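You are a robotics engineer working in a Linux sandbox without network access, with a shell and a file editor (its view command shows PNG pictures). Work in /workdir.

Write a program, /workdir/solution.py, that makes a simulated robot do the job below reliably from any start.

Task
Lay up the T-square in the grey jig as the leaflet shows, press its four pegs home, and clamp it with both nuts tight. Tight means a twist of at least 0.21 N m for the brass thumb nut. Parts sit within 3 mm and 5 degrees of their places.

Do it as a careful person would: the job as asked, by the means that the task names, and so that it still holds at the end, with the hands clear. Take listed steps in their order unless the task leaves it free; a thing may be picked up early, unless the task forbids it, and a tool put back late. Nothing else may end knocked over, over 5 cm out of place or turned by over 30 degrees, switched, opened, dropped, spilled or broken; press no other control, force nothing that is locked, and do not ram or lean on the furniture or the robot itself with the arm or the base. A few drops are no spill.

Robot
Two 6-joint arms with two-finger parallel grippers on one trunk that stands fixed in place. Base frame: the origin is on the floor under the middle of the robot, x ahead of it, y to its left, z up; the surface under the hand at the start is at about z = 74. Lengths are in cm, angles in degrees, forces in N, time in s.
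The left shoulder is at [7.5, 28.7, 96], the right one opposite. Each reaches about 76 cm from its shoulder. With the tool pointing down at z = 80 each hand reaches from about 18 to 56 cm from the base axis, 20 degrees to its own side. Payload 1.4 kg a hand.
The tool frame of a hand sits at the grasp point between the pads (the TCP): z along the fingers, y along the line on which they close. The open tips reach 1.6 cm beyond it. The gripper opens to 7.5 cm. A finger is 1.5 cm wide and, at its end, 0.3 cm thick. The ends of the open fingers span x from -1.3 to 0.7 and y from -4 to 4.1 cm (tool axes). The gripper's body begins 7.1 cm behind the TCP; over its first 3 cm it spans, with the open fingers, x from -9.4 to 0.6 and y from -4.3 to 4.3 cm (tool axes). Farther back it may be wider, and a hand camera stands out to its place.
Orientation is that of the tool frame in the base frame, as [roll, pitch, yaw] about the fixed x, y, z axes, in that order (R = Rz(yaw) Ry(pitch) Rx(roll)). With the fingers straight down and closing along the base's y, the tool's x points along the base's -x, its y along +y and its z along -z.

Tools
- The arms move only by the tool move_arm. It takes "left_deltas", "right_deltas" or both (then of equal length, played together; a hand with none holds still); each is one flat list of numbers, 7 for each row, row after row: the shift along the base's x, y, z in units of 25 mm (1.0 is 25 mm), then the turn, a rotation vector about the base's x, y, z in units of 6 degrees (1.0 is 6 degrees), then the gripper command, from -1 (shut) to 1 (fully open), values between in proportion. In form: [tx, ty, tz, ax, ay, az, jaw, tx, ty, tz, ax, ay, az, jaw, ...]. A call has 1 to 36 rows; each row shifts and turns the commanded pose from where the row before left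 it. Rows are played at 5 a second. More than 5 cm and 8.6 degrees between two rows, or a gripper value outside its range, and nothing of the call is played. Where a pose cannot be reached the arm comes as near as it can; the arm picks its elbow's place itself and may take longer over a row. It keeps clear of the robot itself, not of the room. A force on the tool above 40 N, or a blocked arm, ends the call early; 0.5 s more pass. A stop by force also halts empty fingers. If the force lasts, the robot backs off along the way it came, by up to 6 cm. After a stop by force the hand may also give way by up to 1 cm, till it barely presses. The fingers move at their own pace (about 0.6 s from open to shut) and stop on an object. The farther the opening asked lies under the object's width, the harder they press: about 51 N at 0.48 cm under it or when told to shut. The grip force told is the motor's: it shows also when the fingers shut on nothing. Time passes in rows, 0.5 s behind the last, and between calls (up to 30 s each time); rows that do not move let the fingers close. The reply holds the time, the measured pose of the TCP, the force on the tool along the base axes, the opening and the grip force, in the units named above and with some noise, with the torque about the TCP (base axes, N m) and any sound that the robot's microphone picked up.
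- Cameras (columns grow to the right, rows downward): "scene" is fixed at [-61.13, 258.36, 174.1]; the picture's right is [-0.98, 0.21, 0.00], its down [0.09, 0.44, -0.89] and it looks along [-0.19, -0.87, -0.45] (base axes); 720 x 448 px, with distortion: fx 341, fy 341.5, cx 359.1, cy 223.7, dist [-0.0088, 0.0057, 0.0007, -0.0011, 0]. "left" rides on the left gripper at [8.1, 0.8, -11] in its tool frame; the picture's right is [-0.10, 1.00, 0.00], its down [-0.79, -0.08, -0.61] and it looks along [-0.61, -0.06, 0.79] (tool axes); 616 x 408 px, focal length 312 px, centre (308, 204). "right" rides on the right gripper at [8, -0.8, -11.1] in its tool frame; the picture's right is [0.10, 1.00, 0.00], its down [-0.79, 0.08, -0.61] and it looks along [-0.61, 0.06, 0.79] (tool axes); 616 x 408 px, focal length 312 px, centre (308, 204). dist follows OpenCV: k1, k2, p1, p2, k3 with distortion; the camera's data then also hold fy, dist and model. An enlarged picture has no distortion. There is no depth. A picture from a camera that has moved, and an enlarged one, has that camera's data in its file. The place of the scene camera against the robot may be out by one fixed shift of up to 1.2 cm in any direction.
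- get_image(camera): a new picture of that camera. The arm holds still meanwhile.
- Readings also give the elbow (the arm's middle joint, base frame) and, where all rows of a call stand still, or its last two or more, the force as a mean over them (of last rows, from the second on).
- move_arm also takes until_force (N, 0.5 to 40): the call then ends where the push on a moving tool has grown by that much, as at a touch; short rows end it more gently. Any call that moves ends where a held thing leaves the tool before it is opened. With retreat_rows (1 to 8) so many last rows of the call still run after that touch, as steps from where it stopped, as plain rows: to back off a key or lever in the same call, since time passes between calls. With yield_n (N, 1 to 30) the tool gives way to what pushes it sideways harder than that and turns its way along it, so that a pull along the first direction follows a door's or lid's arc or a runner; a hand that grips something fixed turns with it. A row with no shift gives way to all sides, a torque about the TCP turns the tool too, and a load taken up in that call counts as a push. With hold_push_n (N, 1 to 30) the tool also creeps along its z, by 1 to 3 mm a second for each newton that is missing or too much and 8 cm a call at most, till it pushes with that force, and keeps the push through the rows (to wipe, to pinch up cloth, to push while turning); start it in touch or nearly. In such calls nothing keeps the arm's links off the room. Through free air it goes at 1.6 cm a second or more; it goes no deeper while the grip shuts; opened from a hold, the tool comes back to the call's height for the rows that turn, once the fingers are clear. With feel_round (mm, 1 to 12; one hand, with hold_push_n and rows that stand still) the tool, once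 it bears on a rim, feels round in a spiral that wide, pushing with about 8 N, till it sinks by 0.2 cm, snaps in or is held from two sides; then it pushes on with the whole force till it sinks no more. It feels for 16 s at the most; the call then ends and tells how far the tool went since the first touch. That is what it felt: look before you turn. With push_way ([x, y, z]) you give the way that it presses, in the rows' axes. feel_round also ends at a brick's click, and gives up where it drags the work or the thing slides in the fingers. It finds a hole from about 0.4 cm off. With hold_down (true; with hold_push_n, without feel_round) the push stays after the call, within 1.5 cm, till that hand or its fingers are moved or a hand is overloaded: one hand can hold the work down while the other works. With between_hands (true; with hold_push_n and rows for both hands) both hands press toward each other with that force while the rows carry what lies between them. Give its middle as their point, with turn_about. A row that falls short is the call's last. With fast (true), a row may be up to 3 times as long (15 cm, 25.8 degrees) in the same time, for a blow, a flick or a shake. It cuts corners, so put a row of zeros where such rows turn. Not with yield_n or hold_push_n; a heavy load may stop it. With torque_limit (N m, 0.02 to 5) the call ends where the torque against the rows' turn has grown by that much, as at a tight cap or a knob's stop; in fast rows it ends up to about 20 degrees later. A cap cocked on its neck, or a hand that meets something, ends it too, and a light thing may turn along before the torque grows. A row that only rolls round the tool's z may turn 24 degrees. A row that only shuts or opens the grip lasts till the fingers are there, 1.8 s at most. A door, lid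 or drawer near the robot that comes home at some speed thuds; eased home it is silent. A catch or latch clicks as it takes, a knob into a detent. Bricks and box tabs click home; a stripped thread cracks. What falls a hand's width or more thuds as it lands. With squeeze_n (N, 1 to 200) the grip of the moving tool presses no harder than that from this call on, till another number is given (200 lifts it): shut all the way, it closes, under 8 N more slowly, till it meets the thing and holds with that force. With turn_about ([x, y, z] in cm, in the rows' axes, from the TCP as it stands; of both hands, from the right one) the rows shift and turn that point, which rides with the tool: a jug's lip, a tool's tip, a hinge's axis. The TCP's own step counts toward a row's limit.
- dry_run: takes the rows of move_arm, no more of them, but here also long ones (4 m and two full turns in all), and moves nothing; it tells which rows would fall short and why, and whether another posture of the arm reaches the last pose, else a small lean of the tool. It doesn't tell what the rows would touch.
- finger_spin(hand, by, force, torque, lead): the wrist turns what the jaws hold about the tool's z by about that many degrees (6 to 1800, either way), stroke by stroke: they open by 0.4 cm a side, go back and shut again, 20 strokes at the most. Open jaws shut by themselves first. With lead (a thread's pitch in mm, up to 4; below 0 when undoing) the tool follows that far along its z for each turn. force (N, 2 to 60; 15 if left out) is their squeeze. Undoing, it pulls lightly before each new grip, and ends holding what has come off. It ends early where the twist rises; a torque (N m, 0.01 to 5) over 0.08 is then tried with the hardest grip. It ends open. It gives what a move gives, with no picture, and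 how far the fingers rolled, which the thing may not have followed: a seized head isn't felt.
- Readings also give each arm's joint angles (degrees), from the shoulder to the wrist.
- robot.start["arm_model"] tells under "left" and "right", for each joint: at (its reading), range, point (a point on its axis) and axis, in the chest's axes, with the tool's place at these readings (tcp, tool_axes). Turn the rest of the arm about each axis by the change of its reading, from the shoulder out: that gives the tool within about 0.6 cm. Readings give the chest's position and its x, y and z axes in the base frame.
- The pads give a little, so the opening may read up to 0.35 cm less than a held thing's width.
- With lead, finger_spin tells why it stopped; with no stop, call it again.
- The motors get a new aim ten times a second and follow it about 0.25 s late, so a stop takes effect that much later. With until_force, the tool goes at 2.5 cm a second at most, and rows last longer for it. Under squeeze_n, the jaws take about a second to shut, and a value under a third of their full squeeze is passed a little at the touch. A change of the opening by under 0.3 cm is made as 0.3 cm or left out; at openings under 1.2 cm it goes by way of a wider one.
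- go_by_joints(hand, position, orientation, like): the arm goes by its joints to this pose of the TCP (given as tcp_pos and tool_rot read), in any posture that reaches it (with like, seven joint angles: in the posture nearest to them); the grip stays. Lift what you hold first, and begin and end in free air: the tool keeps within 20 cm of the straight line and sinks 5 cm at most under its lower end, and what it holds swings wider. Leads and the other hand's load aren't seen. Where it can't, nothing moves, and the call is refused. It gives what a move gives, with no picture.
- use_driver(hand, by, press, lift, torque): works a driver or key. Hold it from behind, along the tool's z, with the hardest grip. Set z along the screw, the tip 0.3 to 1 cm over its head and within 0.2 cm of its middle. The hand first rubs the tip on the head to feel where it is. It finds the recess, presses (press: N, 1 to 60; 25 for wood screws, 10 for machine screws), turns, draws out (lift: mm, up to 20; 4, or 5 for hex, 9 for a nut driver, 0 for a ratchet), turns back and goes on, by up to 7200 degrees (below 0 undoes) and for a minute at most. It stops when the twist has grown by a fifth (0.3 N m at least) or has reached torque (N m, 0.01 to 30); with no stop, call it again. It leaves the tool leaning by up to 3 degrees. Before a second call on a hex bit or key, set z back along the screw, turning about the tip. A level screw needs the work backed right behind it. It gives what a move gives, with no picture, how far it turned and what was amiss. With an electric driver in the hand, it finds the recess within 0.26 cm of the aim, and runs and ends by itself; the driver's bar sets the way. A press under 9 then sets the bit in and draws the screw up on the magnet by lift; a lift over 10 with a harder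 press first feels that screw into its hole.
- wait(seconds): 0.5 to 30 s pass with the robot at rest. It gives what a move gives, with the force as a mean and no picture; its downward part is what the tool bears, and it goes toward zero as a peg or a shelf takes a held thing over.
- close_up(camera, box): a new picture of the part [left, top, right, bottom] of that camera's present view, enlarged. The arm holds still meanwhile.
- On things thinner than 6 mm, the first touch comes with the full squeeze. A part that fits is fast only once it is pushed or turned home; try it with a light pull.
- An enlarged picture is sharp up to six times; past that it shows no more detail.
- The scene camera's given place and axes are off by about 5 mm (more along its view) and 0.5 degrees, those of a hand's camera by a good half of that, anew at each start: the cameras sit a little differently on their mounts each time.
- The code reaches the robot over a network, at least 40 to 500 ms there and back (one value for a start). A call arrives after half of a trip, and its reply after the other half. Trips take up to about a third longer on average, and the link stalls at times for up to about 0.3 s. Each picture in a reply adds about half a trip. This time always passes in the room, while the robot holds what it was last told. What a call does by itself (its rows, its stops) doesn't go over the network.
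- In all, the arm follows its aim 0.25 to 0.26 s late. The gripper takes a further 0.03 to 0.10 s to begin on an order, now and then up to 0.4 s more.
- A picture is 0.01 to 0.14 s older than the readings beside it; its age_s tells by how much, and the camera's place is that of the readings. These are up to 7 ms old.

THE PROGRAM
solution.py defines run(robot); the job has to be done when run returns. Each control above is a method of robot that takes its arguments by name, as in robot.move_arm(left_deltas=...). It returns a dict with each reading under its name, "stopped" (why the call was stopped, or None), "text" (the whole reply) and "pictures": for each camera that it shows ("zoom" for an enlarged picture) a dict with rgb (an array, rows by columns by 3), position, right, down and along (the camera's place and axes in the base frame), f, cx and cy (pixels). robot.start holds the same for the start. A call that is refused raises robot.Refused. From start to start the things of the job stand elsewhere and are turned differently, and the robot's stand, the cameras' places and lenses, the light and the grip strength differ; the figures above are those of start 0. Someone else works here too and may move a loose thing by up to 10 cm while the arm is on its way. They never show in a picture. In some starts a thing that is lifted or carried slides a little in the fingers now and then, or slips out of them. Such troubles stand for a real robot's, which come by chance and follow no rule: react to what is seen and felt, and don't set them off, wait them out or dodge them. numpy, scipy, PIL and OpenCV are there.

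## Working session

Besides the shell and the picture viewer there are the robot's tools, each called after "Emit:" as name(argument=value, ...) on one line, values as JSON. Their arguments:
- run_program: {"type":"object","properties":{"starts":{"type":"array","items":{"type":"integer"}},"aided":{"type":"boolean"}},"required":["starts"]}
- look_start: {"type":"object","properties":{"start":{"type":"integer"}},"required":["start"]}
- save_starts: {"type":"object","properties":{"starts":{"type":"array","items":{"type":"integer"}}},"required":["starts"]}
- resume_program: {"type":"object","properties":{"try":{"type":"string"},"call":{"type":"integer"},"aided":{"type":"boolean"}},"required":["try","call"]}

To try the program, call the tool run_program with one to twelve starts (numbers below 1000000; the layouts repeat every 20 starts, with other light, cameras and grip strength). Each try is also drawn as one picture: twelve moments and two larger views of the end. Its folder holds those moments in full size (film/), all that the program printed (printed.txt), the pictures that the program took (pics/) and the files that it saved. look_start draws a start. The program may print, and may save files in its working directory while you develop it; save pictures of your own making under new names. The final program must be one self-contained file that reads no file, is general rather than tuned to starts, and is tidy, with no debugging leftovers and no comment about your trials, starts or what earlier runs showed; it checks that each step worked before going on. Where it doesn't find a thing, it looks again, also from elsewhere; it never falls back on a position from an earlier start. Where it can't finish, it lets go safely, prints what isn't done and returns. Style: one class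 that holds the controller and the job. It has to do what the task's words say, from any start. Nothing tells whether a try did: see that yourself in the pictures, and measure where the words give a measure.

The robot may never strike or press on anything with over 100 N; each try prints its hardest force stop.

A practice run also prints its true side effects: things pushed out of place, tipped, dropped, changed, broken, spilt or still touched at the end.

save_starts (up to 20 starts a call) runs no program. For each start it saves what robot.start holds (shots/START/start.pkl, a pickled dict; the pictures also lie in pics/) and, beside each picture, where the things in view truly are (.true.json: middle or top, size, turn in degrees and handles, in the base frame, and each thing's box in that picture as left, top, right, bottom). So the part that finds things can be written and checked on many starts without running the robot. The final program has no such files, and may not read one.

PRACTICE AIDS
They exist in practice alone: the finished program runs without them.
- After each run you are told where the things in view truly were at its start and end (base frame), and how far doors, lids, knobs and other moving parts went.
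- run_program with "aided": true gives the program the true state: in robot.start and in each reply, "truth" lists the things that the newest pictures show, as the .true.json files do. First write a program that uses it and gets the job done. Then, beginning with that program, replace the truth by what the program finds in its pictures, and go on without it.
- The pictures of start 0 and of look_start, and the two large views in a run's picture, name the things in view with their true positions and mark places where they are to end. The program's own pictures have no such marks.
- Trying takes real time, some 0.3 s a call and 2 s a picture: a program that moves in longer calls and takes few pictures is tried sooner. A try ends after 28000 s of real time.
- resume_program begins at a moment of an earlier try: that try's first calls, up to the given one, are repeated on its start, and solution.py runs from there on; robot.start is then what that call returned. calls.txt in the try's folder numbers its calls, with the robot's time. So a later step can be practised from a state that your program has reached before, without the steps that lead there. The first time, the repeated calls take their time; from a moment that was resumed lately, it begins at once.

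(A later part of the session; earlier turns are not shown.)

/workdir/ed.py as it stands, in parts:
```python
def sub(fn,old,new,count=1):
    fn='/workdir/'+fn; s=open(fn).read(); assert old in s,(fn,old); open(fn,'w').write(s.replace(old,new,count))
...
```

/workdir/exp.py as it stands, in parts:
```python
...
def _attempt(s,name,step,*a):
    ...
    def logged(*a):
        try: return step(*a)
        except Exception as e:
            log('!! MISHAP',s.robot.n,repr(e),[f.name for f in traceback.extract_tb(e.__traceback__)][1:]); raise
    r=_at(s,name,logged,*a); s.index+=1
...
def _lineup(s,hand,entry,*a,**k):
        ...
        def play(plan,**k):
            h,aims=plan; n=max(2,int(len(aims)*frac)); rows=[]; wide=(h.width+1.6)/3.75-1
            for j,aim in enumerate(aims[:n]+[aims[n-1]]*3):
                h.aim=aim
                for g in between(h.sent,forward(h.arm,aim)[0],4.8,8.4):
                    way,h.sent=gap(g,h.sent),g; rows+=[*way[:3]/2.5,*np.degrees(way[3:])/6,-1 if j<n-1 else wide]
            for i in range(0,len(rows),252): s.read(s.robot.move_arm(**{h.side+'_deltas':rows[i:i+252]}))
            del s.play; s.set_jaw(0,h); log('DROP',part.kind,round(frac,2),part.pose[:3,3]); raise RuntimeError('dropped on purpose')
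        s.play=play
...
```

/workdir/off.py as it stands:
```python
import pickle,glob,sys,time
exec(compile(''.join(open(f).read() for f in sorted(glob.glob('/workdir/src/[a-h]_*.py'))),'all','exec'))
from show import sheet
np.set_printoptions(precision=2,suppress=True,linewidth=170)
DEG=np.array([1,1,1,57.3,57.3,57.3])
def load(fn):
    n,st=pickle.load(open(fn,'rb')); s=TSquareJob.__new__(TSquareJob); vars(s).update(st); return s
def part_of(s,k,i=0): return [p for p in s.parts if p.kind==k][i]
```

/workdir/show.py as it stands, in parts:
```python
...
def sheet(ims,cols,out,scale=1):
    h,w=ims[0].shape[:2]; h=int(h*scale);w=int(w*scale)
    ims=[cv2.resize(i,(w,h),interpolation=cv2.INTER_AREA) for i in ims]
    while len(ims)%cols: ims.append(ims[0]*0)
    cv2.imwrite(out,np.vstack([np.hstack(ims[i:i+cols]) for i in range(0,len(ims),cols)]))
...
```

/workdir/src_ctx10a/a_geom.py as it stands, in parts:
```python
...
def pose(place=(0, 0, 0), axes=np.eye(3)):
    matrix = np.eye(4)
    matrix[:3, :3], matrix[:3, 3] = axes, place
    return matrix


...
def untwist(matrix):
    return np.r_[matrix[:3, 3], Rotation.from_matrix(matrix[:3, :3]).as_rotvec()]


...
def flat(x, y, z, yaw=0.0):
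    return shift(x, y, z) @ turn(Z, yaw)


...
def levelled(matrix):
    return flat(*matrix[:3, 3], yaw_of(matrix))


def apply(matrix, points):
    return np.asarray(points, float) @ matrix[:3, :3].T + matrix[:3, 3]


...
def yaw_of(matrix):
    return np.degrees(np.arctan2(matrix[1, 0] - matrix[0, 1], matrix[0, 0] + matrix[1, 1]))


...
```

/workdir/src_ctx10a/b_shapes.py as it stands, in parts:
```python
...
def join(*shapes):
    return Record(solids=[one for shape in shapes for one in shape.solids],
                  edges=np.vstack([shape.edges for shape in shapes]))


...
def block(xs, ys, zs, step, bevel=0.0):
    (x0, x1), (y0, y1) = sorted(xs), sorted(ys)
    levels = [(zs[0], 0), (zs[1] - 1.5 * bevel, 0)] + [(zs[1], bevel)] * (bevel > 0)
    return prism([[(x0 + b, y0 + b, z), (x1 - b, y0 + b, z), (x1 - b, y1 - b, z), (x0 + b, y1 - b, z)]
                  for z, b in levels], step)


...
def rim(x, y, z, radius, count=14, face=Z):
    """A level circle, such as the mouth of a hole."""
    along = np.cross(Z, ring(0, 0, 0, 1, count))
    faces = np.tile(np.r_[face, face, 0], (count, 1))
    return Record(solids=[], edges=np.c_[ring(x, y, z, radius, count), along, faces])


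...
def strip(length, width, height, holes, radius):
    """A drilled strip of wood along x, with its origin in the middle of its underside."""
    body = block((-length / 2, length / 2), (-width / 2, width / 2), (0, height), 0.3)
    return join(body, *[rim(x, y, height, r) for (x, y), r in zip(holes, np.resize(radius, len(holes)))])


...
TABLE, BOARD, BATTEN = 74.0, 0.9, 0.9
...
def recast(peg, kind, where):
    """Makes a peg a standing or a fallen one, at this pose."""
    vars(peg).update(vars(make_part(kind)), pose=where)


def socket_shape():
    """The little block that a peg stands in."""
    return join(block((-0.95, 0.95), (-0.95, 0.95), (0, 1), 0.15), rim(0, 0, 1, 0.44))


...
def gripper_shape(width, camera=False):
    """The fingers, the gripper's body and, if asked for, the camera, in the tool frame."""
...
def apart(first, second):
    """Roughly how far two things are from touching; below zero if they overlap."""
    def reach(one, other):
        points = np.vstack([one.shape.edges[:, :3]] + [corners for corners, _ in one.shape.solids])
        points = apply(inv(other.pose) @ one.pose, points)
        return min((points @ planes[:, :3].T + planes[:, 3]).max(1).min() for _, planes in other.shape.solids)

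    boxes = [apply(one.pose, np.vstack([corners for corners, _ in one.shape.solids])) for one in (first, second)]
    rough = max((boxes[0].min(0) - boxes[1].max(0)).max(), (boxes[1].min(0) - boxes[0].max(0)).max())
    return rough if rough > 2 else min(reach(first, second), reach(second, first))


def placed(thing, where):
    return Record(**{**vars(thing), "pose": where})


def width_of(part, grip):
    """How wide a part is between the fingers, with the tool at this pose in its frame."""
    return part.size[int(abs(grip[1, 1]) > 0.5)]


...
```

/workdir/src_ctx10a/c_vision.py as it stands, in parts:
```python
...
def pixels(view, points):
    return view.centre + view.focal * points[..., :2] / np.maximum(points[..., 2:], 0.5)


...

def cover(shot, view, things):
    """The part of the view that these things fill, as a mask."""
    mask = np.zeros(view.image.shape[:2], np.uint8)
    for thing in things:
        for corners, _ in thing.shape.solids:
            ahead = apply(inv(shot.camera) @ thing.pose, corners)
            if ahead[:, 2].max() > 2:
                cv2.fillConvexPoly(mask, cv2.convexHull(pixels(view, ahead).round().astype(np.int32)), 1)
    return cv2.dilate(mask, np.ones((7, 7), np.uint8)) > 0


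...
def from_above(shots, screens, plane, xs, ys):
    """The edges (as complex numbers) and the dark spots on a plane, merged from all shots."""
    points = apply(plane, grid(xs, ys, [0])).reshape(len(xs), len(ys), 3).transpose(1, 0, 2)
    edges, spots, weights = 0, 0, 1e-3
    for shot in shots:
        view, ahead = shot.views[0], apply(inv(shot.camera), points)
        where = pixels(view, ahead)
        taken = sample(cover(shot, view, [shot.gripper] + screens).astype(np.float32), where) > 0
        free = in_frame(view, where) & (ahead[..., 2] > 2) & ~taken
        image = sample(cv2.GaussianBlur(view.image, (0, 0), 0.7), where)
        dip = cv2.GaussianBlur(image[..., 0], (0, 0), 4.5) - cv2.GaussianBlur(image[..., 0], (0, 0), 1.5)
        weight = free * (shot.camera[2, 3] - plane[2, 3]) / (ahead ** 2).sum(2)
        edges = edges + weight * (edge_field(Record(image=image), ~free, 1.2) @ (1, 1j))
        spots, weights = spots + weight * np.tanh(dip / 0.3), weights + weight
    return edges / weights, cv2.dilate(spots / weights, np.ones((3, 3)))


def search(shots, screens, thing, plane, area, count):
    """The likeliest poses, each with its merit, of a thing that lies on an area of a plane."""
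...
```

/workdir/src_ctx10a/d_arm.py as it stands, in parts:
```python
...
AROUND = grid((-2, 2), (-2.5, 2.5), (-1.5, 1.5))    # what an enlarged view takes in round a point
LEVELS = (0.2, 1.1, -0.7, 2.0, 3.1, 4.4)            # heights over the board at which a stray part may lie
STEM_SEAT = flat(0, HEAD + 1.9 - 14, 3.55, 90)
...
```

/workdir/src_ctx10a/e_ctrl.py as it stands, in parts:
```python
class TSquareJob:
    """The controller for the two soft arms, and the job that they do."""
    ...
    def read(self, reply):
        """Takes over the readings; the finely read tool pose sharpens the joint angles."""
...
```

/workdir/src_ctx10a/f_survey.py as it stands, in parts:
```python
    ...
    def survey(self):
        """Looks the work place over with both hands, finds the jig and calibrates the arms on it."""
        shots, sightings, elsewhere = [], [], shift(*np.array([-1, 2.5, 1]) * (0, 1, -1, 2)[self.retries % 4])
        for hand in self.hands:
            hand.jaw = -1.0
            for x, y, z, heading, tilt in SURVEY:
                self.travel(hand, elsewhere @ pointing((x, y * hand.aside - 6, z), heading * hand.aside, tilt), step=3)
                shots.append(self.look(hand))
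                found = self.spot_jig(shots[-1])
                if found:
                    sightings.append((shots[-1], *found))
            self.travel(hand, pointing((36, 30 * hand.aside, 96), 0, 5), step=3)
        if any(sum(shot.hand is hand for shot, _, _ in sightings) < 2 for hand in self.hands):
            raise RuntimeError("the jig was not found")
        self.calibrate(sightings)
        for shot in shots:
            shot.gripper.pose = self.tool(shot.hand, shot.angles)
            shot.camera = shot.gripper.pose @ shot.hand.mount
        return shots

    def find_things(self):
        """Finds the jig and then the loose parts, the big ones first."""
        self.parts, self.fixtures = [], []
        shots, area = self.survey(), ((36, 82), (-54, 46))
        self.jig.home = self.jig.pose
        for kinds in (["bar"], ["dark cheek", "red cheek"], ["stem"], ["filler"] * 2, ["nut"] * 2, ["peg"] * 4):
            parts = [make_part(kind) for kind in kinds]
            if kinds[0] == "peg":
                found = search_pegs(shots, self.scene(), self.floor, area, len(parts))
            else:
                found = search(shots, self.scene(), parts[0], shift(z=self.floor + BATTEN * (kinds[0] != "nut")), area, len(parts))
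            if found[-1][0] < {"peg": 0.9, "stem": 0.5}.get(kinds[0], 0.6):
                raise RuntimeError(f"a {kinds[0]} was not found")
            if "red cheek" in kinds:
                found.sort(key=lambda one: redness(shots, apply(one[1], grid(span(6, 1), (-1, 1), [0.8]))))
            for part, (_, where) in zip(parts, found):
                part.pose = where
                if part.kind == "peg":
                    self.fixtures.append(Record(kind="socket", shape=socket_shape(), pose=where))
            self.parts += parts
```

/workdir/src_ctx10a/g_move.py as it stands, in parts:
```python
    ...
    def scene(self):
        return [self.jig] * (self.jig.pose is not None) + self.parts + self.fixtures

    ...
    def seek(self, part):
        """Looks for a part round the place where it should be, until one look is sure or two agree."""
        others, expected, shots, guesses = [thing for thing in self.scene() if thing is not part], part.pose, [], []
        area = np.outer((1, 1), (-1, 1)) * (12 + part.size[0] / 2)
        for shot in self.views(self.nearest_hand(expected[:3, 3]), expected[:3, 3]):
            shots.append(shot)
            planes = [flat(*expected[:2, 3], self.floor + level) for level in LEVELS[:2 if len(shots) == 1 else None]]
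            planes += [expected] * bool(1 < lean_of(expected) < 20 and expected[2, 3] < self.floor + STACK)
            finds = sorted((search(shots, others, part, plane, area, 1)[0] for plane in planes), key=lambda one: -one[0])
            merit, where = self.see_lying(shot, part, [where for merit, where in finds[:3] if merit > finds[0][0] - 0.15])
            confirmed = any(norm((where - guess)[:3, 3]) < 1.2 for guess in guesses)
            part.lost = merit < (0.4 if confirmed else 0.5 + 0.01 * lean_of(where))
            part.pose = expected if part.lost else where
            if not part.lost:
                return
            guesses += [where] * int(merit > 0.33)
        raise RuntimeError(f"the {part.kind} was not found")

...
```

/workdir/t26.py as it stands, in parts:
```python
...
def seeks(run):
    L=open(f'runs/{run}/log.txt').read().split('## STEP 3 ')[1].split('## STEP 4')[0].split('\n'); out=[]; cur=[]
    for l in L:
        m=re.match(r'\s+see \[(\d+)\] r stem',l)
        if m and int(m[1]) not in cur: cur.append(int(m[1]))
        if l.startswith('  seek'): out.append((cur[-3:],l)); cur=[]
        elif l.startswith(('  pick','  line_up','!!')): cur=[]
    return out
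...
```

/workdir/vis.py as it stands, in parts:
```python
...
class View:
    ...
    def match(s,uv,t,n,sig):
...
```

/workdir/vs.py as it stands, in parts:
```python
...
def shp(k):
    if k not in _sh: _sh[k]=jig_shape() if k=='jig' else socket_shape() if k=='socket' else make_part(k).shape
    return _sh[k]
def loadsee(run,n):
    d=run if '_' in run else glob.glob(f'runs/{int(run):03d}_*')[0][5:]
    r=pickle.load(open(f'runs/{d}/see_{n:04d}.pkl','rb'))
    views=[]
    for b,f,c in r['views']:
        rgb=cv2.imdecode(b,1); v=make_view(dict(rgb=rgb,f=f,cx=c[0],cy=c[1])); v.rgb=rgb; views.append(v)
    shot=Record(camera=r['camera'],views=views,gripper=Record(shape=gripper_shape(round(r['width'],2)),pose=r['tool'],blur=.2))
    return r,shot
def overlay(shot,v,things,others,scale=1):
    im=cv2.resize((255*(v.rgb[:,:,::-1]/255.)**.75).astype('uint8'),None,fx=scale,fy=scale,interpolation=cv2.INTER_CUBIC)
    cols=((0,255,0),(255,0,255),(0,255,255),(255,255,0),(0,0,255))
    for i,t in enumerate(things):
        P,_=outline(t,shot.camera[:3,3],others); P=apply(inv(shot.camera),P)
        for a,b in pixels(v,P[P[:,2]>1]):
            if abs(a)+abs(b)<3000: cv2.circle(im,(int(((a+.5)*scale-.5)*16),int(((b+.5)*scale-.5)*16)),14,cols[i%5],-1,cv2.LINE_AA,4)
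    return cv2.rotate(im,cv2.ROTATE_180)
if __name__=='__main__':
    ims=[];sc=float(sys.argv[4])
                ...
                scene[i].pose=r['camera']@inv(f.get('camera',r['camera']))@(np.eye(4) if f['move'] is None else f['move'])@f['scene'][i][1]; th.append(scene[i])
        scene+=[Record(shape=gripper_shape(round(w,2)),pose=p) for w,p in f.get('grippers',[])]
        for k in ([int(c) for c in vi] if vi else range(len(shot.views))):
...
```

View /workdir/v/a.png

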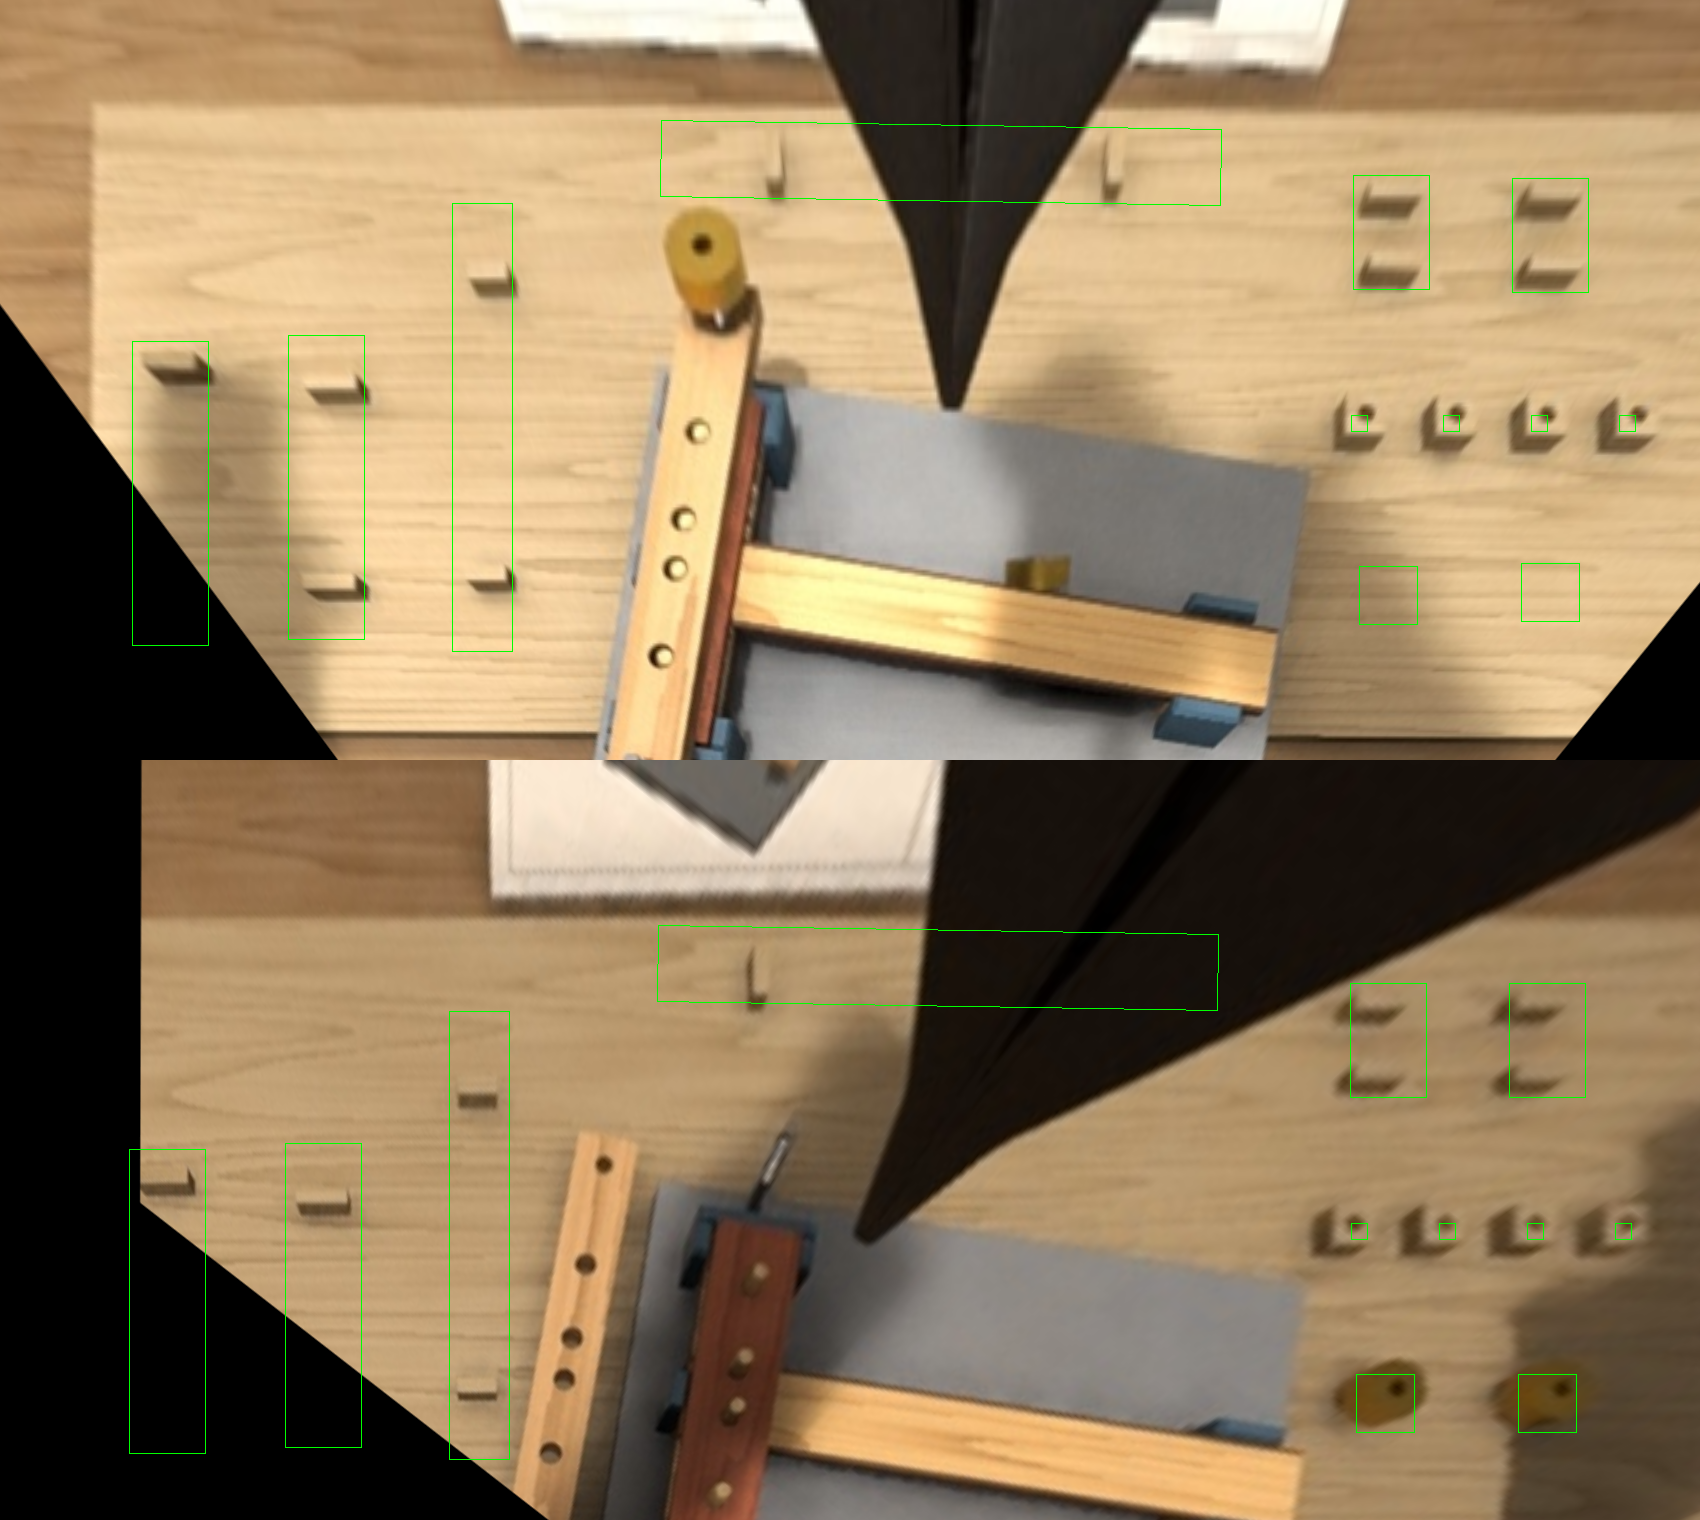

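```bash
cd /workdir; cat ed.py; cat > p1.py <<'E'
from ed import *
sub(B,'''def socket_shape():
    """The little block that a peg stands in."""
    return join(block((-0.95, 0.95), (-0.95, 0.95), (0, 1), 0.15), rim(0, 0, 1, 0.44))
''','''def rest_shape(part):
    """The little block that a peg stands in, or the two battens that a strip lies on."""
    if part.kind == "peg":
        return join(block((-0.95, 0.95), (-0.95, 0.95), (0, 1), 0.15), rim(0, 0, 1, 0.44))
    x = {"dark cheek": 5.0, "red cheek": 6.4, "bar": 7.5, "stem": 8.4, "filler": 1.75}[part.kind]
    y = part.size[1] / 2 - 0.6
    return join(*[block((a * x - 0.4, a * x + 0.4), (-y, y), (-BATTEN, 0), 0.4) for a in (1, -1)])
''')
sub(F,'''                if part.kind == "peg":
                    self.fixtures.append(Record(kind="socket", shape=socket_shape(), pose=where))
''','''                if part.kind != "nut":
                    self.fixtures.append(Record(kind=f"rest of the {part.kind}", shape=rest_shape(part), pose=where))
''')
sub(C,'''def cover(shot, view, things):
    """The part of the view that these things fill, as a mask."""''','''def cover(shot, view, things, level=-np.inf):
    """The part of the view that these things fill, as a mask; of what lies under level, the outline only."""''')
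sub(C,'''                cv2.fillConvexPoly(mask, cv2.convexHull(pixels(view, ahead).round().astype(np.int32)), 1)
''','''                hull = cv2.convexHull(pixels(view, ahead).round().astype(np.int32))
                cv2.drawContours(mask, [hull], 0, 1, 1 if apply(thing.pose, corners)[:, 2].max() < level else cv2.FILLED)
''')
sub(C,'''cover(shot, view, [shot.gripper] + screens).astype(np.float32), where)''','''cover(shot, view, [shot.gripper] + screens, plane[2, 3]).astype(np.float32), where)''')
sub(C,'''    return rough



def from_above''','''    return rough


def from_above''')
E
python p1.py; sed -i "s/socket_shape() if k=='socket' else/rest_shape(make_part('peg')) if k=='socket' else rest_shape(make_part(k[12:])) if k.startswith('rest') else/" vs.py
cat > t45.py <<'E'
# offline re-run of seek on logged shots: python t45.py [glob]
from vs import *
import re,os
def groups(d):
    out=[];cur=[];exp=None
    for l in open(d+'/log.txt'):
        m=re.match(r'   lying (\d+) ([a-z ]+?) (-?[\d.]+) ',l)
        if m: cur.append((int(m[1]),m[2],float(m[3])))
        elif cur and (l.startswith('  seek') or l.startswith('!!')):
            out.append((cur,l.strip())); cur=[]
    return out
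def setup(d,g):
    s=load(d+'/ck_01.pkl'); shots=[]; recs=[]
    for n,k,_ in g:
        r,shot=loadsee(d[5:],n); shots.append(shot); recs.append(r); shot.n=n
    f=recs[0]['fits'][0]
    for p in s.parts: s.fixtures+=[Record(kind='rest of the '+p.kind,shape=rest_shape(p),pose=p.pose)]*(p.kind not in('peg','nut') and len(s.fixtures)<10)
    for t,(k,p) in zip([s.jig]+s.parts,f['scene']):
        if t.kind!=k: recast(t,k,p)
        t.pose=p
    part=([s.jig]+s.parts)[f['things'][0]]
    def views(hand,place,*a):
        for shot,r in zip(shots,recs):
            gs={h.side:Record(shape=gripper_shape(round(w,2)),pose=p,blur=.2) for h,(w,p) in zip(s.hands,r['fits'][0]['grippers'])}
            s.gripper=lambda h:gs[h.side]; s.last=shot; yield shot
    s.views=views
    return s,part,shots
_sl=TSquareJob.see_lying
def sl(s,shot,p,roughs):
    r=_sl(s,shot,p,roughs); print('     ',shot.n,round(float(r[0]),2),r[1][:3,3],round(yaw_of(r[1]),1),untwist(inv(levelled(r[1]))@r[1])[3:5]*57.3); s.fit=r[1]; return r
TSquareJob.see_lying=sl
if __name__=='__main__':
    ims=[]
    for d in sorted(sum([glob.glob('runs/'+a) for a in sys.argv[1].split(',')],[])):
        prev=None; L=open(d+'/log.txt').read()
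        for g,res in groups(d):
            before=L[:L.index(f'lying {g[0][0]} ')]
            drop=[l for l in before.split('\n') if l.startswith(('DROP','  seek','!! MISHAP'))]
            first=bool(drop) and 'on purpose' in drop[-1]
            if len(sys.argv)>2 and not first: continue
            if 'not found' in res and not first: continue
            s,part,shots=setup(d,g)
            if res.startswith('  seek') or res.startswith('seek'):
                m=re.search(r'\[(.*?)\] (-?[\d.]+) ->',res); part.pose=flat(*map(float,m[1].split()),float(m[2]))
            else:
                m=re.search(r'\[(.*?)\]',drop[-2]); part.pose=flat(*map(float,m[1].split()))
            print(d[5:],[x[2] for x in g],res[:110]); t=time.time()
            try: s.seek(part); ok='ok'
            except RuntimeError as e: ok='LOST'
            print('   =>',ok,round(time.time()-t),'s')
            im=overlay(s.last,s.last.views[0],[placed(part,s.fit)],[],1); cv2.putText(im,f'{d[5:]} {s.last.n} {ok}',(5,20),0,.6,(0,255,0),2); ims.append(im)
    sheet(ims,4,'v/a.png',.8)
E
python t45.py '060_*' first
```

```text
def sub(fn,old,new,count=1):
    fn='/workdir/'+fn; s=open(fn).read(); assert old in s,(fn,old); open(fn,'w').write(s.replace(old,new,count))
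def cut(fn,a,b,new):
    fn='/workdir/'+fn; s=open(fn).read(); i=s.index(a); j=s.index(b,i) if b else len(s); open(fn,'w').write(s[:i]+new+s[j:])
A,B,C,D,E,F,G,H=('src/'+n+'.py' for n in 'a_geom b_shapes c_vision d_arm e_ctrl f_survey g_move h_job'.split())Traceback (most recent call last):
  File "/workdir/t45.py", line 42, in <module>
    s,part,shots=setup(d,g)
                 ~~~~~^^^^^
  File "/workdir/t45.py", line 17, in setup
    for p in s.parts: s.fixtures+=[Record(kind='rest of the '+p.kind,shape=rest_shape(p),pose=p.pose)]*(p.kind not in('peg','nut') and len(s.fixtures)<10)
                                                                           ~~~~~~~~~~^^^
  File "all", line 240, in rest_shape
KeyError: 'nut'
```

```bash
cd /workdir; python - <<'E'
from ed import *
sub('t45.py',"""    for p in s.parts: s.fixtures+=[Record(kind='rest of the '+p.kind,shape=rest_shape(p),pose=p.pose)]*(p.kind not in('peg','nut') and len(s.fixtures)<10)""","""    if len(s.fixtures)<10: s.fixtures+=[Record(kind='rest of the '+p.kind,shape=rest_shape(p),pose=p.pose) for p in s.parts if p.kind not in('peg','nut')]""")
E
python t45.py '060_*' first
```

```text
060_start110 [0.51] seek filler [ 60.57 -15.82  80.31] -4.9 -> [ 62.39 -20.27  75.12] 177.2 0.0
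      256 0.52 [ 62.39 -20.27  75.12] 177.1 [-0.    0.02]
   => ok 2 s
060_start110 [0.42, 0.45] seek bar [46.31  4.55 84.31] -9.9 -> [49.9  11.53 74.59] 169.7 0.3
      693 0.41 [49.81 11.6  74.98] 169.6 [0.01 0.02]
      696 0.44 [49.9  11.52 74.58] 169.7 [0.22 0.14]
   => ok 8 s
060_start111 [0.37, 0.48] seek dark cheek [51.11 10.36 83.7 ] -6.5 -> [52.02 11.22 74.67] 172.5 0.3
      64 0.37 [52.12 11.28 74.92] 172.5 [-1.27 -0.16]
      67 0.27 [56.39 17.34 76.88] -0.1 [23.66  0.25]
   => LOST 7 s
060_start112 [0.48, 0.54] seek dark cheek [56.22 18.61 82.73] -2.4 -> [57.2  23.79 75.49] 6.1 0.3
      63 0.48 [57.14 23.84 75.63] 6.0 [0.  0.2]
      66 0.54 [57.21 23.79 75.49] 6.0 [-0.03 -0.18]
   => ok 6 s
060_start112 [0.38, 0.52] seek stem [71.31 -6.73 84.07] 52.4 -> [70.52 -6.92 75.44] 54.7 0.2
      151 0.38 [70.97 -6.55 75.08] 54.7 [0.06 0.71]
      154 0.52 [70.52 -6.92 75.44] 54.7 [0.22 0.14]
   => ok 15 s
060_start112 [0.63] seek red cheek [57.45 31.94 82.7 ] 0.3 -> [56.3  32.   75.62] 0.2 0.1
      363 0.6 [56.22 32.   75.76] 0.3 [0.03 0.79]
   => ok 2 s
060_start112 [0.48, 0.55] seek bar [59.25 15.81 81.28] 0.1 -> [58.75 15.81 75.57] 179.2 0.4
      740 0.46 [58.78 15.82 75.69] 178.9 [ 0.49 -0.04]
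      743 0.53 [58.72 15.88 75.7 ] 179.0 [ 0.41 -0.23]
   => ok 8 s
060_start112 [0.0, 0.0, 0.0] !! MISHAP 882 RuntimeError('the nut was not found') ['lay', 'fetch', 'make_ready', '_seek', 'seek']
      876 0.0 [39.72  4.7  76.  ] 0.0 [0. 0.]
      879 0.44 [40.34  6.24 77.24] -0.0 [  0.01 -17.52]
      882 0.39 [40.99  4.82 75.68] -0.0 [-0.   18.59]
   => LOST 5 s
060_start114 [0.22, 0.2, 0.44] !! MISHAP 76 RuntimeError('the dark cheek was not found') ['lay', 'fetch', 'make_ready', '_seek', 'seek']
      70 0.23 [51.31 12.84 75.03] 178.3 [-0.    0.03]
      73 0.2 [51.27 13.24 75.96] 178.2 [-0.03  0.02]
      76 0.44 [50.64 12.18 76.7 ] 178.2 [-7.23 -0.48]
   => LOST 9 s
060_start115 [0.6] seek filler [ 67.23 -22.38  81.42] 0.7 -> [ 68.34 -26.13  76.01] 3.2 0.1
      238 0.0 [ 75.93 -10.23  75.1 ] 95.5 [0. 0.]
   => LOST 1 s
060_start115 [0.58, 0.57] seek red cheek [53.61 26.66 84.17] -0.0 -> [54.33 30.6  74.78] 172.8 1.2
      306 0.57 [54.36 30.49 75.15] 172.4 [15.3   0.16]
      309 0.55 [54.34 30.6  74.76] 172.9 [0.3  0.06]
   => ok 6 s
060_start115 [0.5, 0.57] seek bar [56.83 19.01 81.83] 3.0 -> [56.27 19.15 75.52] 3.2 0.3
      773 0.49 [56.49 19.15 75.71] 3.0 [-0.44 -0.02]
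      776 0.55 [56.28 19.13 75.51] 3.1 [-0.49  0.14]
   => ok 8 s
060_start116 [0.22, 0.29, 0.47] !! MISHAP 72 RuntimeError('the dark cheek was not found') ['lay', 'fetch', 'make_ready', '_seek', 'seek']
      66 0.22 [51.54 11.59 75.04] 170.3 [ 0.   -0.05]
      69 0.2 [56.49 16.41 77.15] -3.9 [21.89  2.25]
      72 0.38 [56.88 15.13 76.56] 176.4 [ 0.22 -0.13]
   => LOST 8 s
060_start117 [0.52] seek dark cheek [55.57 24.06 83.32] 0.7 -> [55.29 24.31 75.73] 0.9 0.2
      63 0.51 [55.29 24.31 75.74] 0.9 [-0.02  0.21]
   => ok 2 s
060_start117 [0.5] seek filler [62.32 -9.06 83.6 ] -5.1 -> [ 64.17 -12.3   74.95] 175.5 0.0
      227 0.51 [ 64.17 -12.3   74.96] 175.5 [-0.04 -0.  ]
   => ok 2 s
060_start117 [0.59, 0.57] seek red cheek [55.18 24.72 83.48] -1.8 -> [55.45 29.5  74.84] 1.5 15.1
      358 0.57 [55.32 29.3  75.32] 1.0 [ 0.09 -0.04]
   => ok 2 s
060_start118 [0.5, 0.59] seek dark cheek [55.04 24.47 82.5 ] 0.6 -> [54.11 24.86 75.36] 0.9 0.2
      71 0.49 [54.26 24.78 75.71] 0.7 [-0.02  0.2 ]
      74 0.59 [54.14 24.84 75.32] 0.9 [-0.06  0.18]
   => ok 5 s
060_start118 [0.42, 0.55] seek stem [67.7  -5.25 84.05] 60.7 -> [68.94 -4.5  75.8 ] 60.5 2.1
      161 0.42 [69.9  -3.49 75.26] 59.9 [-0.11 -0.05]
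      164 0.54 [68.98 -4.56 75.74] 61.0 [ 0.58 -2.37]
   => ok 14 s
060_start118 [0.58, 0.59] seek red cheek [53.82 18.2  83.99] -4.7 -> [54.67 22.09 75.13] 179.7 14.7
      364 0.56 [54.74 22.08 75.1 ] 179.4 [-11.73  -0.27]
      367 0.57 [54.65 22.08 75.18] 179.5 [-12.86  -0.12]
   => ok 8 s
060_start119 [0.43, 0.55] seek stem [63.34 -5.63 84.3 ] 66.6 -> [65.67 -4.69 76.05] 60.8 0.6
      150 0.43 [65.94 -4.62 75.67] 61.8 [ 0.16 -1.08]
      153 0.54 [65.68 -4.69 76.05] 60.8 [-0.36 -0.52]
   => ok 19 s
060_start120 [0.0, 0.0, 0.0] !! MISHAP 131 RuntimeError('the stem was not found') ['lay_stem', '_seek', 'seek']
      125 0.0 [53.39 14.62 76.  ] 179.0 [0. 0.]
      128 0.0 [52.49  2.17 79.3 ] 79.8 [0. 0.]
      131 0.32 [54.64  3.68 77.17] 77.1 [ 0.02 -1.94]
   => LOST 26 s
060_start121 [0.5] seek bar [52.47  8.22 82.86] -6.2 -> [54.45 10.36 74.9 ] 172.9 0.3
      567 0.49 [54.47 10.36 74.88] 172.9 [ 0.12 -0.16]
   => LOST 3 s
```

View /workdir/v/a.png

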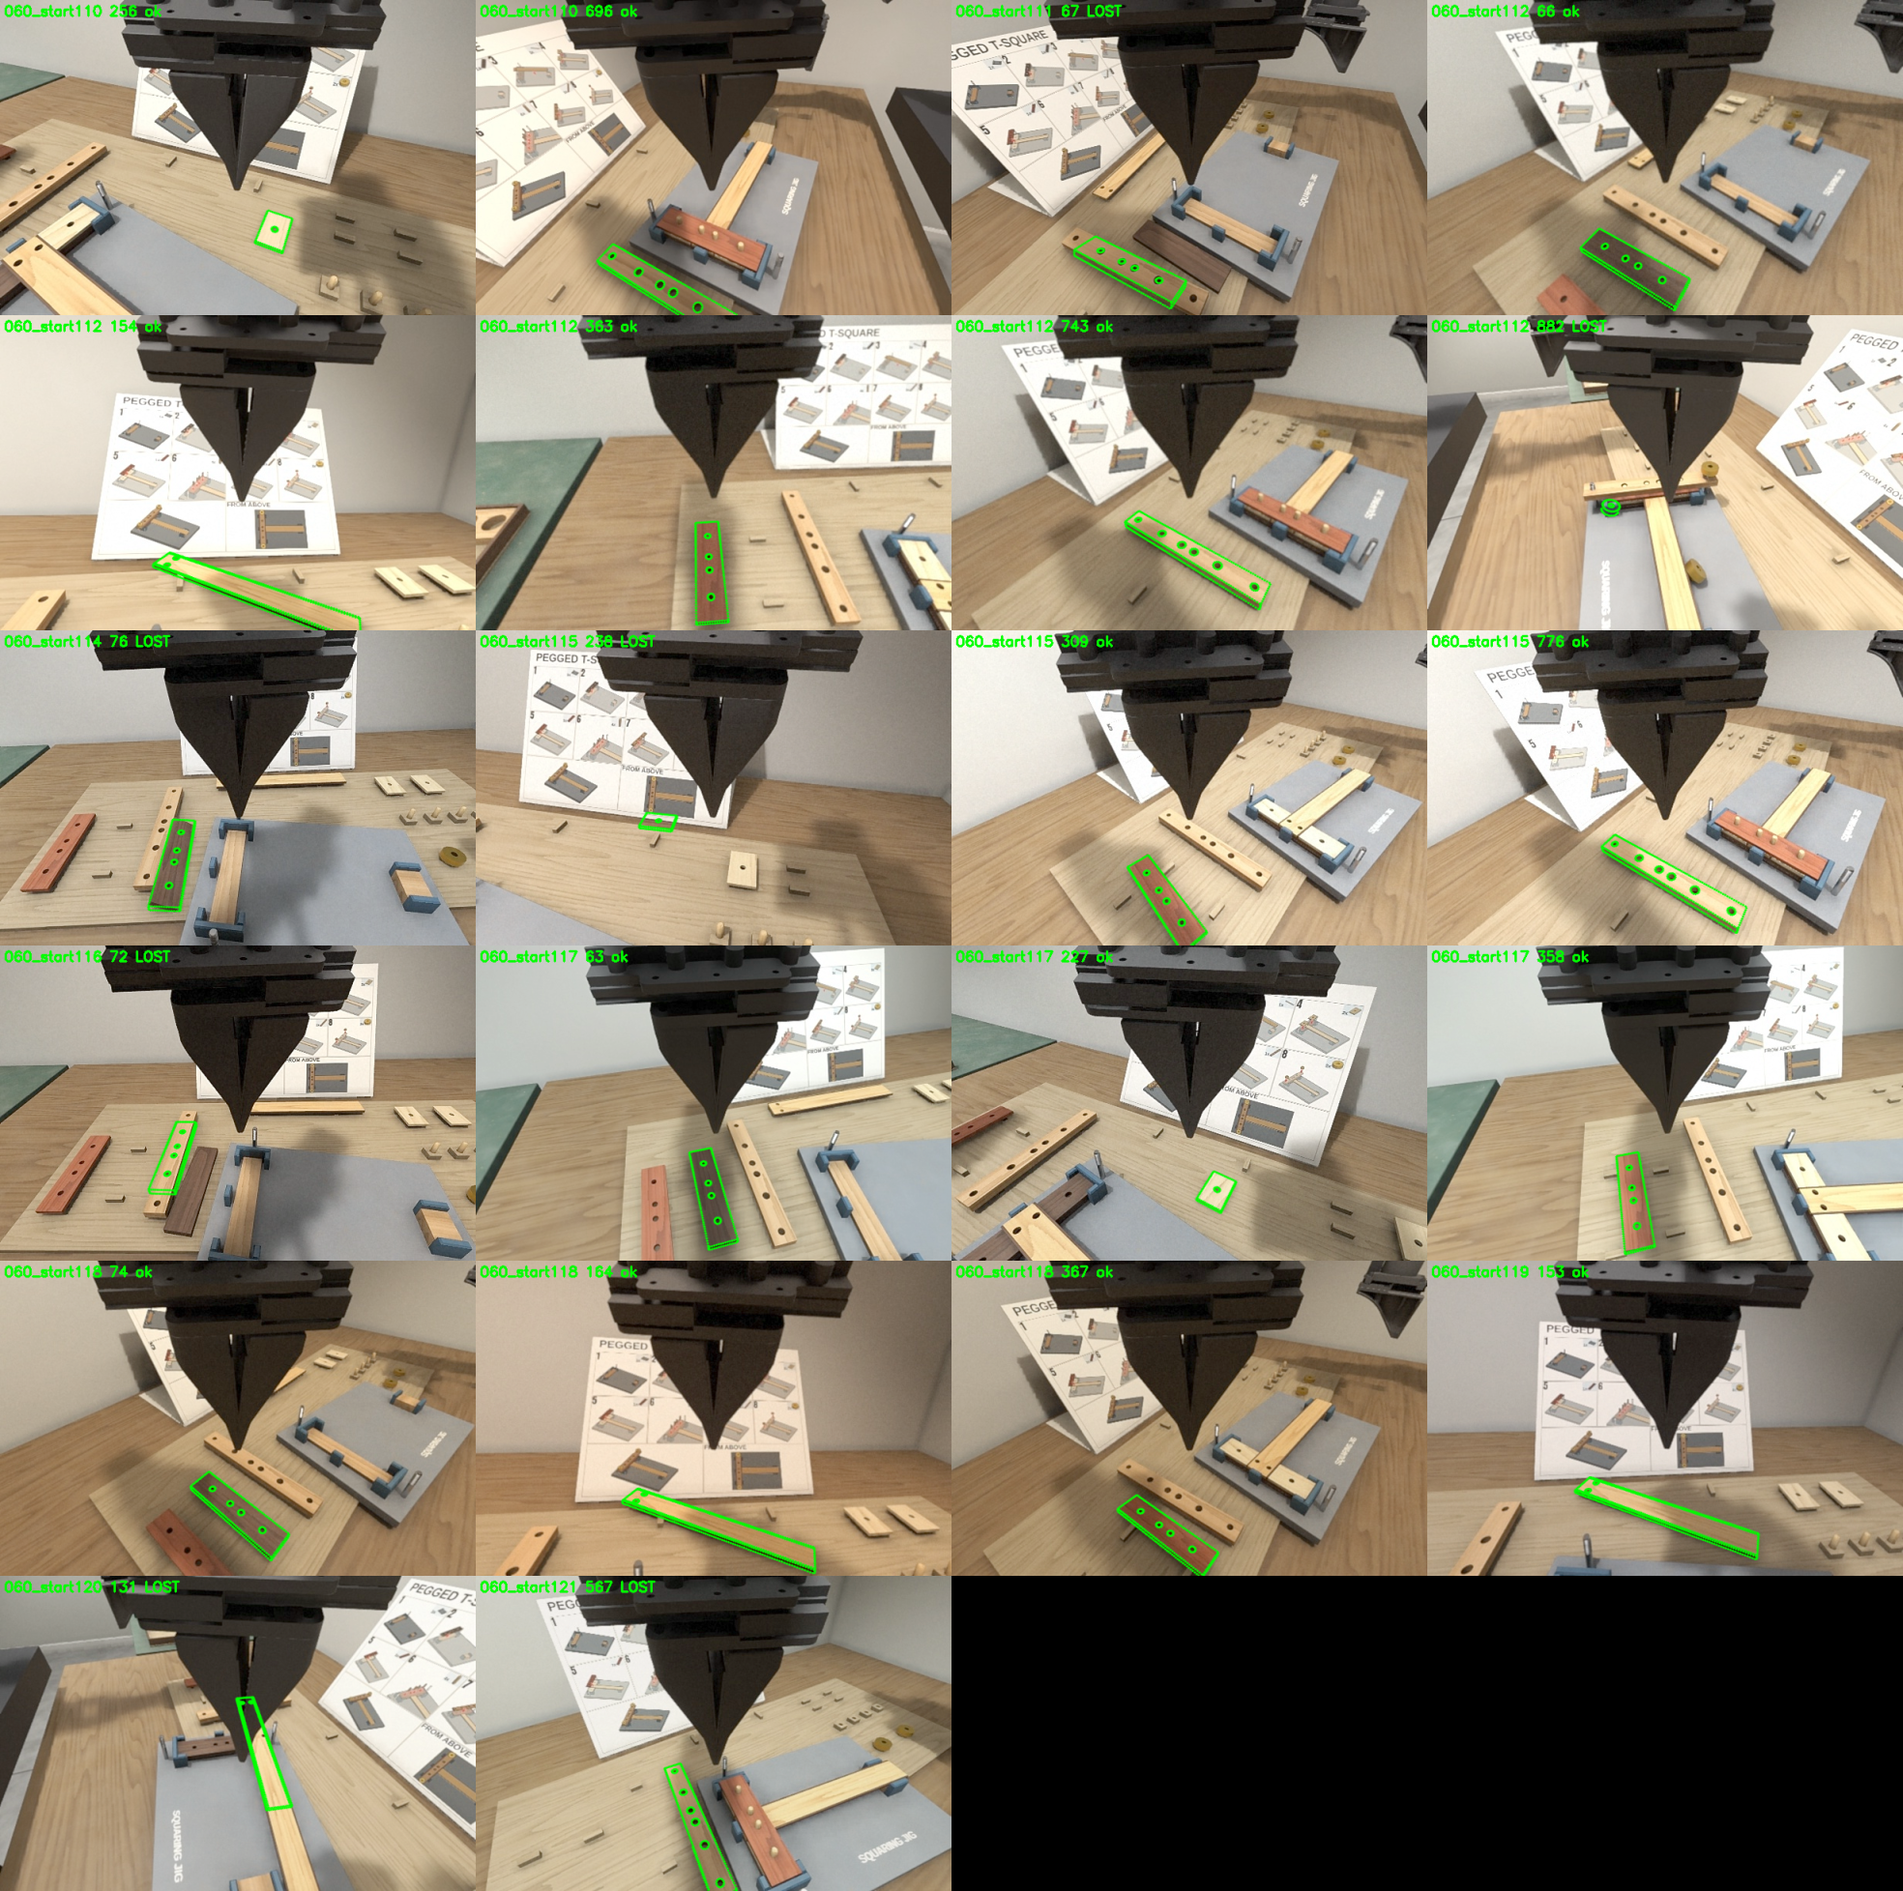

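```bash
cd /workdir; cp src_ctx10a/c_vision.py src/c_vision.py; cat > p2.py <<'E'
from ed import *
sub(C,'''    return rough



def from_above''','''    return rough


def from_above''')
sub(B,'''def width_of(''','''def above(thing, level):
    """A thing without those of its solids that stay under a level."""
    solids = [one for one in thing.shape.solids if apply(thing.pose, one[0])[:, 2].max() > level]
    return Record(shape=Record(solids=solids), pose=thing.pose)


def width_of(''')
sub(G,'''        others, expected, shots, guesses = [thing for thing in self.scene() if thing is not part], part.pose, [], []''',
'''        others, expected, shots, guesses = [other for other in self.parts if other is not part], part.pose, [], []''')
sub(G,'''LEVELS[:2 if len(shots) == 1 else None]''','''LEVELS[:3 if len(shots) == 1 else None]''')
sub(G,'''            finds = sorted((search(shots, others, part, plane, area, 1)[0] for plane in planes), key=lambda one: -one[0])
''','''            finds = [search(shots, others + [above(self.jig, plane[2, 3])], part, plane, area, 1)[0] for plane in planes]
            finds.sort(key=lambda one: -one[0])
''')
sub(D,'LEVELS = (0.2, 1.1, -0.7, 2.0, 3.1, 4.4)','LEVELS = (0.2, 1.1, 2.0, -0.7, 3.1, 4.4)')
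E
python p2.py; cat > t46.py <<'E'
from t45 import *
d='runs/060_start120'; g=groups(d)[-8]; print(g)
s,part,shots=setup(d,g[0]); part.pose=flat(46,-9.3,83)
others=[p for p in s.parts if p is not part]; area=np.outer((1,1),(-1,1))*26
for sh in [[x] for x in shots]+[shots]:
  for lv in LEVELS:
    plane=flat(46,-9.3,s.floor+lv)
    r=search(sh,others+[above(s.jig,plane[2,3])],part,plane,area,2)
    print([x.n for x in sh],lv,[(round(float(m),2),w[:3,3].round(1).tolist(),round(yaw_of(w))) for m,w in r])
print(s.jig.pose[:3,3],yaw_of(s.jig.pose))
E
python t46.py
```

```text
([(96, 'stem', 0.54)], 'seek stem [66.92 -5.71 75.75] 63.1 -> [68.65 -5.54 75.65] 59.7 3.1')
[96] 0.2 [(0.48, [68.9, -5.6, 75.1], -125), (0.43, [66.2, -9.7, 75.1], 61)]
[96] 1.1 [(0.49, [68.3, -5.6, 76.0], -125), (0.42, [28.8, -3.5, 76.0], 154)]
[96] 2.0 [(0.5, [67.7, -5.5, 76.9], -125), (0.42, [27.2, -5.6, 76.9], 147)]
[96] -0.7 [(0.44, [69.6, -5.8, 74.2], -126), (0.42, [67.1, -9.1, 74.2], 61)]
[96] 3.1 [(0.49, [66.9, -5.3, 78.0], -125), (0.42, [70.5, -11.6, 78.0], 104)]
[96] 4.4 [(0.58, [63.9, -8.0, 79.3], 58), (0.51, [31.4, -19.0, 79.3], -180)]
[96] 0.2 [(0.48, [68.9, -5.6, 75.1], -125), (0.43, [66.2, -9.7, 75.1], 61)]
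[96] 1.1 [(0.49, [68.3, -5.6, 76.0], -125), (0.42, [28.8, -3.5, 76.0], 154)]
[96] 2.0 [(0.5, [67.7, -5.5, 76.9], -125), (0.42, [27.2, -5.6, 76.9], 147)]
[96] -0.7 [(0.44, [69.6, -5.8, 74.2], -126), (0.42, [67.1, -9.1, 74.2], 61)]
[96] 3.1 [(0.49, [66.9, -5.3, 78.0], -125), (0.42, [70.5, -11.6, 78.0], 104)]
[96] 4.4 [(0.58, [63.9, -8.0, 79.3], 58), (0.51, [31.4, -19.0, 79.3], -180)]
[45.49 -6.72 75.  ] -9.275611399398429
```

```bash
cd /workdir; sed -i 's/g=groups(d)\[-8\]/g=[x for x in groups(d) if x[0][0][0]==125][0]/' t46.py; python t46.py | cut -c1-120
```

```text
([(125, 'stem', 0.0), (128, 'stem', 0.0), (131, 'stem', 0.0)], "!! MISHAP 131 RuntimeError('the stem was not found') ['l
[125] 0.2 [(0.35, [68.1, -33.4, 75.1], 174), (0.35, [68.0, -29.3, 75.1], -167)]
[125] 1.1 [(0.36, [57.3, -23.2, 76.0], -96), (0.34, [54.3, 5.3, 76.0], 82)]
[125] 2.0 [(0.51, [47.7, -9.2, 76.9], -102), (0.5, [51.3, -10.0, 76.9], -108)]
[125] -0.7 [(0.36, [68.9, -33.7, 74.2], 174), (0.35, [45.2, -29.6, 74.2], -13)]
[125] 3.1 [(0.5, [50.9, -9.8, 78.0], -108), (0.48, [47.1, -9.1, 78.0], -102)]
[125] 4.4 [(0.5, [50.1, -9.5, 79.3], -108), (0.46, [46.5, -8.8, 79.3], -102)]
[128] 0.2 [(0.38, [53.6, 12.1, 75.1], 178), (0.34, [53.6, 16.0, 75.1], 179)]
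[128] 1.1 [(0.38, [53.3, 11.5, 76.0], 178), (0.37, [53.3, 15.2, 76.0], 179)]
[128] 2.0 [(0.51, [51.2, -11.0, 76.9], -108), (0.46, [53.0, -6.2, 76.9], -110)]
[128] -0.7 [(0.39, [54.0, 16.4, 74.2], -180), (0.38, [54.2, 12.7, 74.2], 178)]
[128] 3.1 [(0.51, [50.6, -10.4, 78.0], -108), (0.47, [52.2, -6.1, 78.0], -110)]
[128] 4.4 [(0.52, [49.7, -9.8, 79.3], -108), (0.47, [48.5, -13.6, 79.3], 76)]
[131] 0.2 [(0.39, [67.4, -10.9, 75.1], 77), (0.38, [20.4, 12.7, 75.1], -103)]
[131] 1.1 [(0.39, [66.5, -11.6, 76.0], 77), (0.39, [71.6, 12.1, 76.0], -101)]
[131] 2.0 [(0.43, [69.0, -12.5, 76.9], 92), (0.41, [69.8, 11.5, 76.9], -96)]
[131] -0.7 [(0.37, [20.7, 13.6, 74.2], -101), (0.37, [68.1, -10.1, 74.2], 77)]
[131] 3.1 [(0.44, [68.7, -13.4, 78.0], 96), (0.42, [68.7, 10.6, 78.0], -96)]
[131] 4.4 [(0.46, [67.8, -14.5, 79.3], 98), (0.42, [71.1, 4.3, 79.3], -89)]
[125, 128, 131] 0.2 [(0.37, [53.9, 12.1, 75.1], 178), (0.34, [68.3, -28.9, 75.1], 174)]
[125, 128, 131] 1.1 [(0.36, [57.3, -23.2, 76.0], -96), (0.35, [53.4, 11.5, 76.0], 178)]
[125, 128, 131] 2.0 [(0.54, [47.6, -9.1, 76.9], -102), (0.53, [50.9, -11.8, 76.9], 77)]
[125, 128, 131] -0.7 [(0.37, [54.2, 12.7, 74.2], 178), (0.36, [68.9, -33.7, 74.2], 174)]
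[125, 128, 131] 3.1 [(0.5, [50.7, -9.7, 78.0], -108), (0.49, [47.4, -8.9, 78.0], -103)]
[125, 128, 131] 4.4 [(0.43, [38.4, 0.7, 79.3], -10), (0.42, [50.1, -9.4, 79.3], -110)]
[45.49 -6.72 75.  ] -9.275611399398429
```

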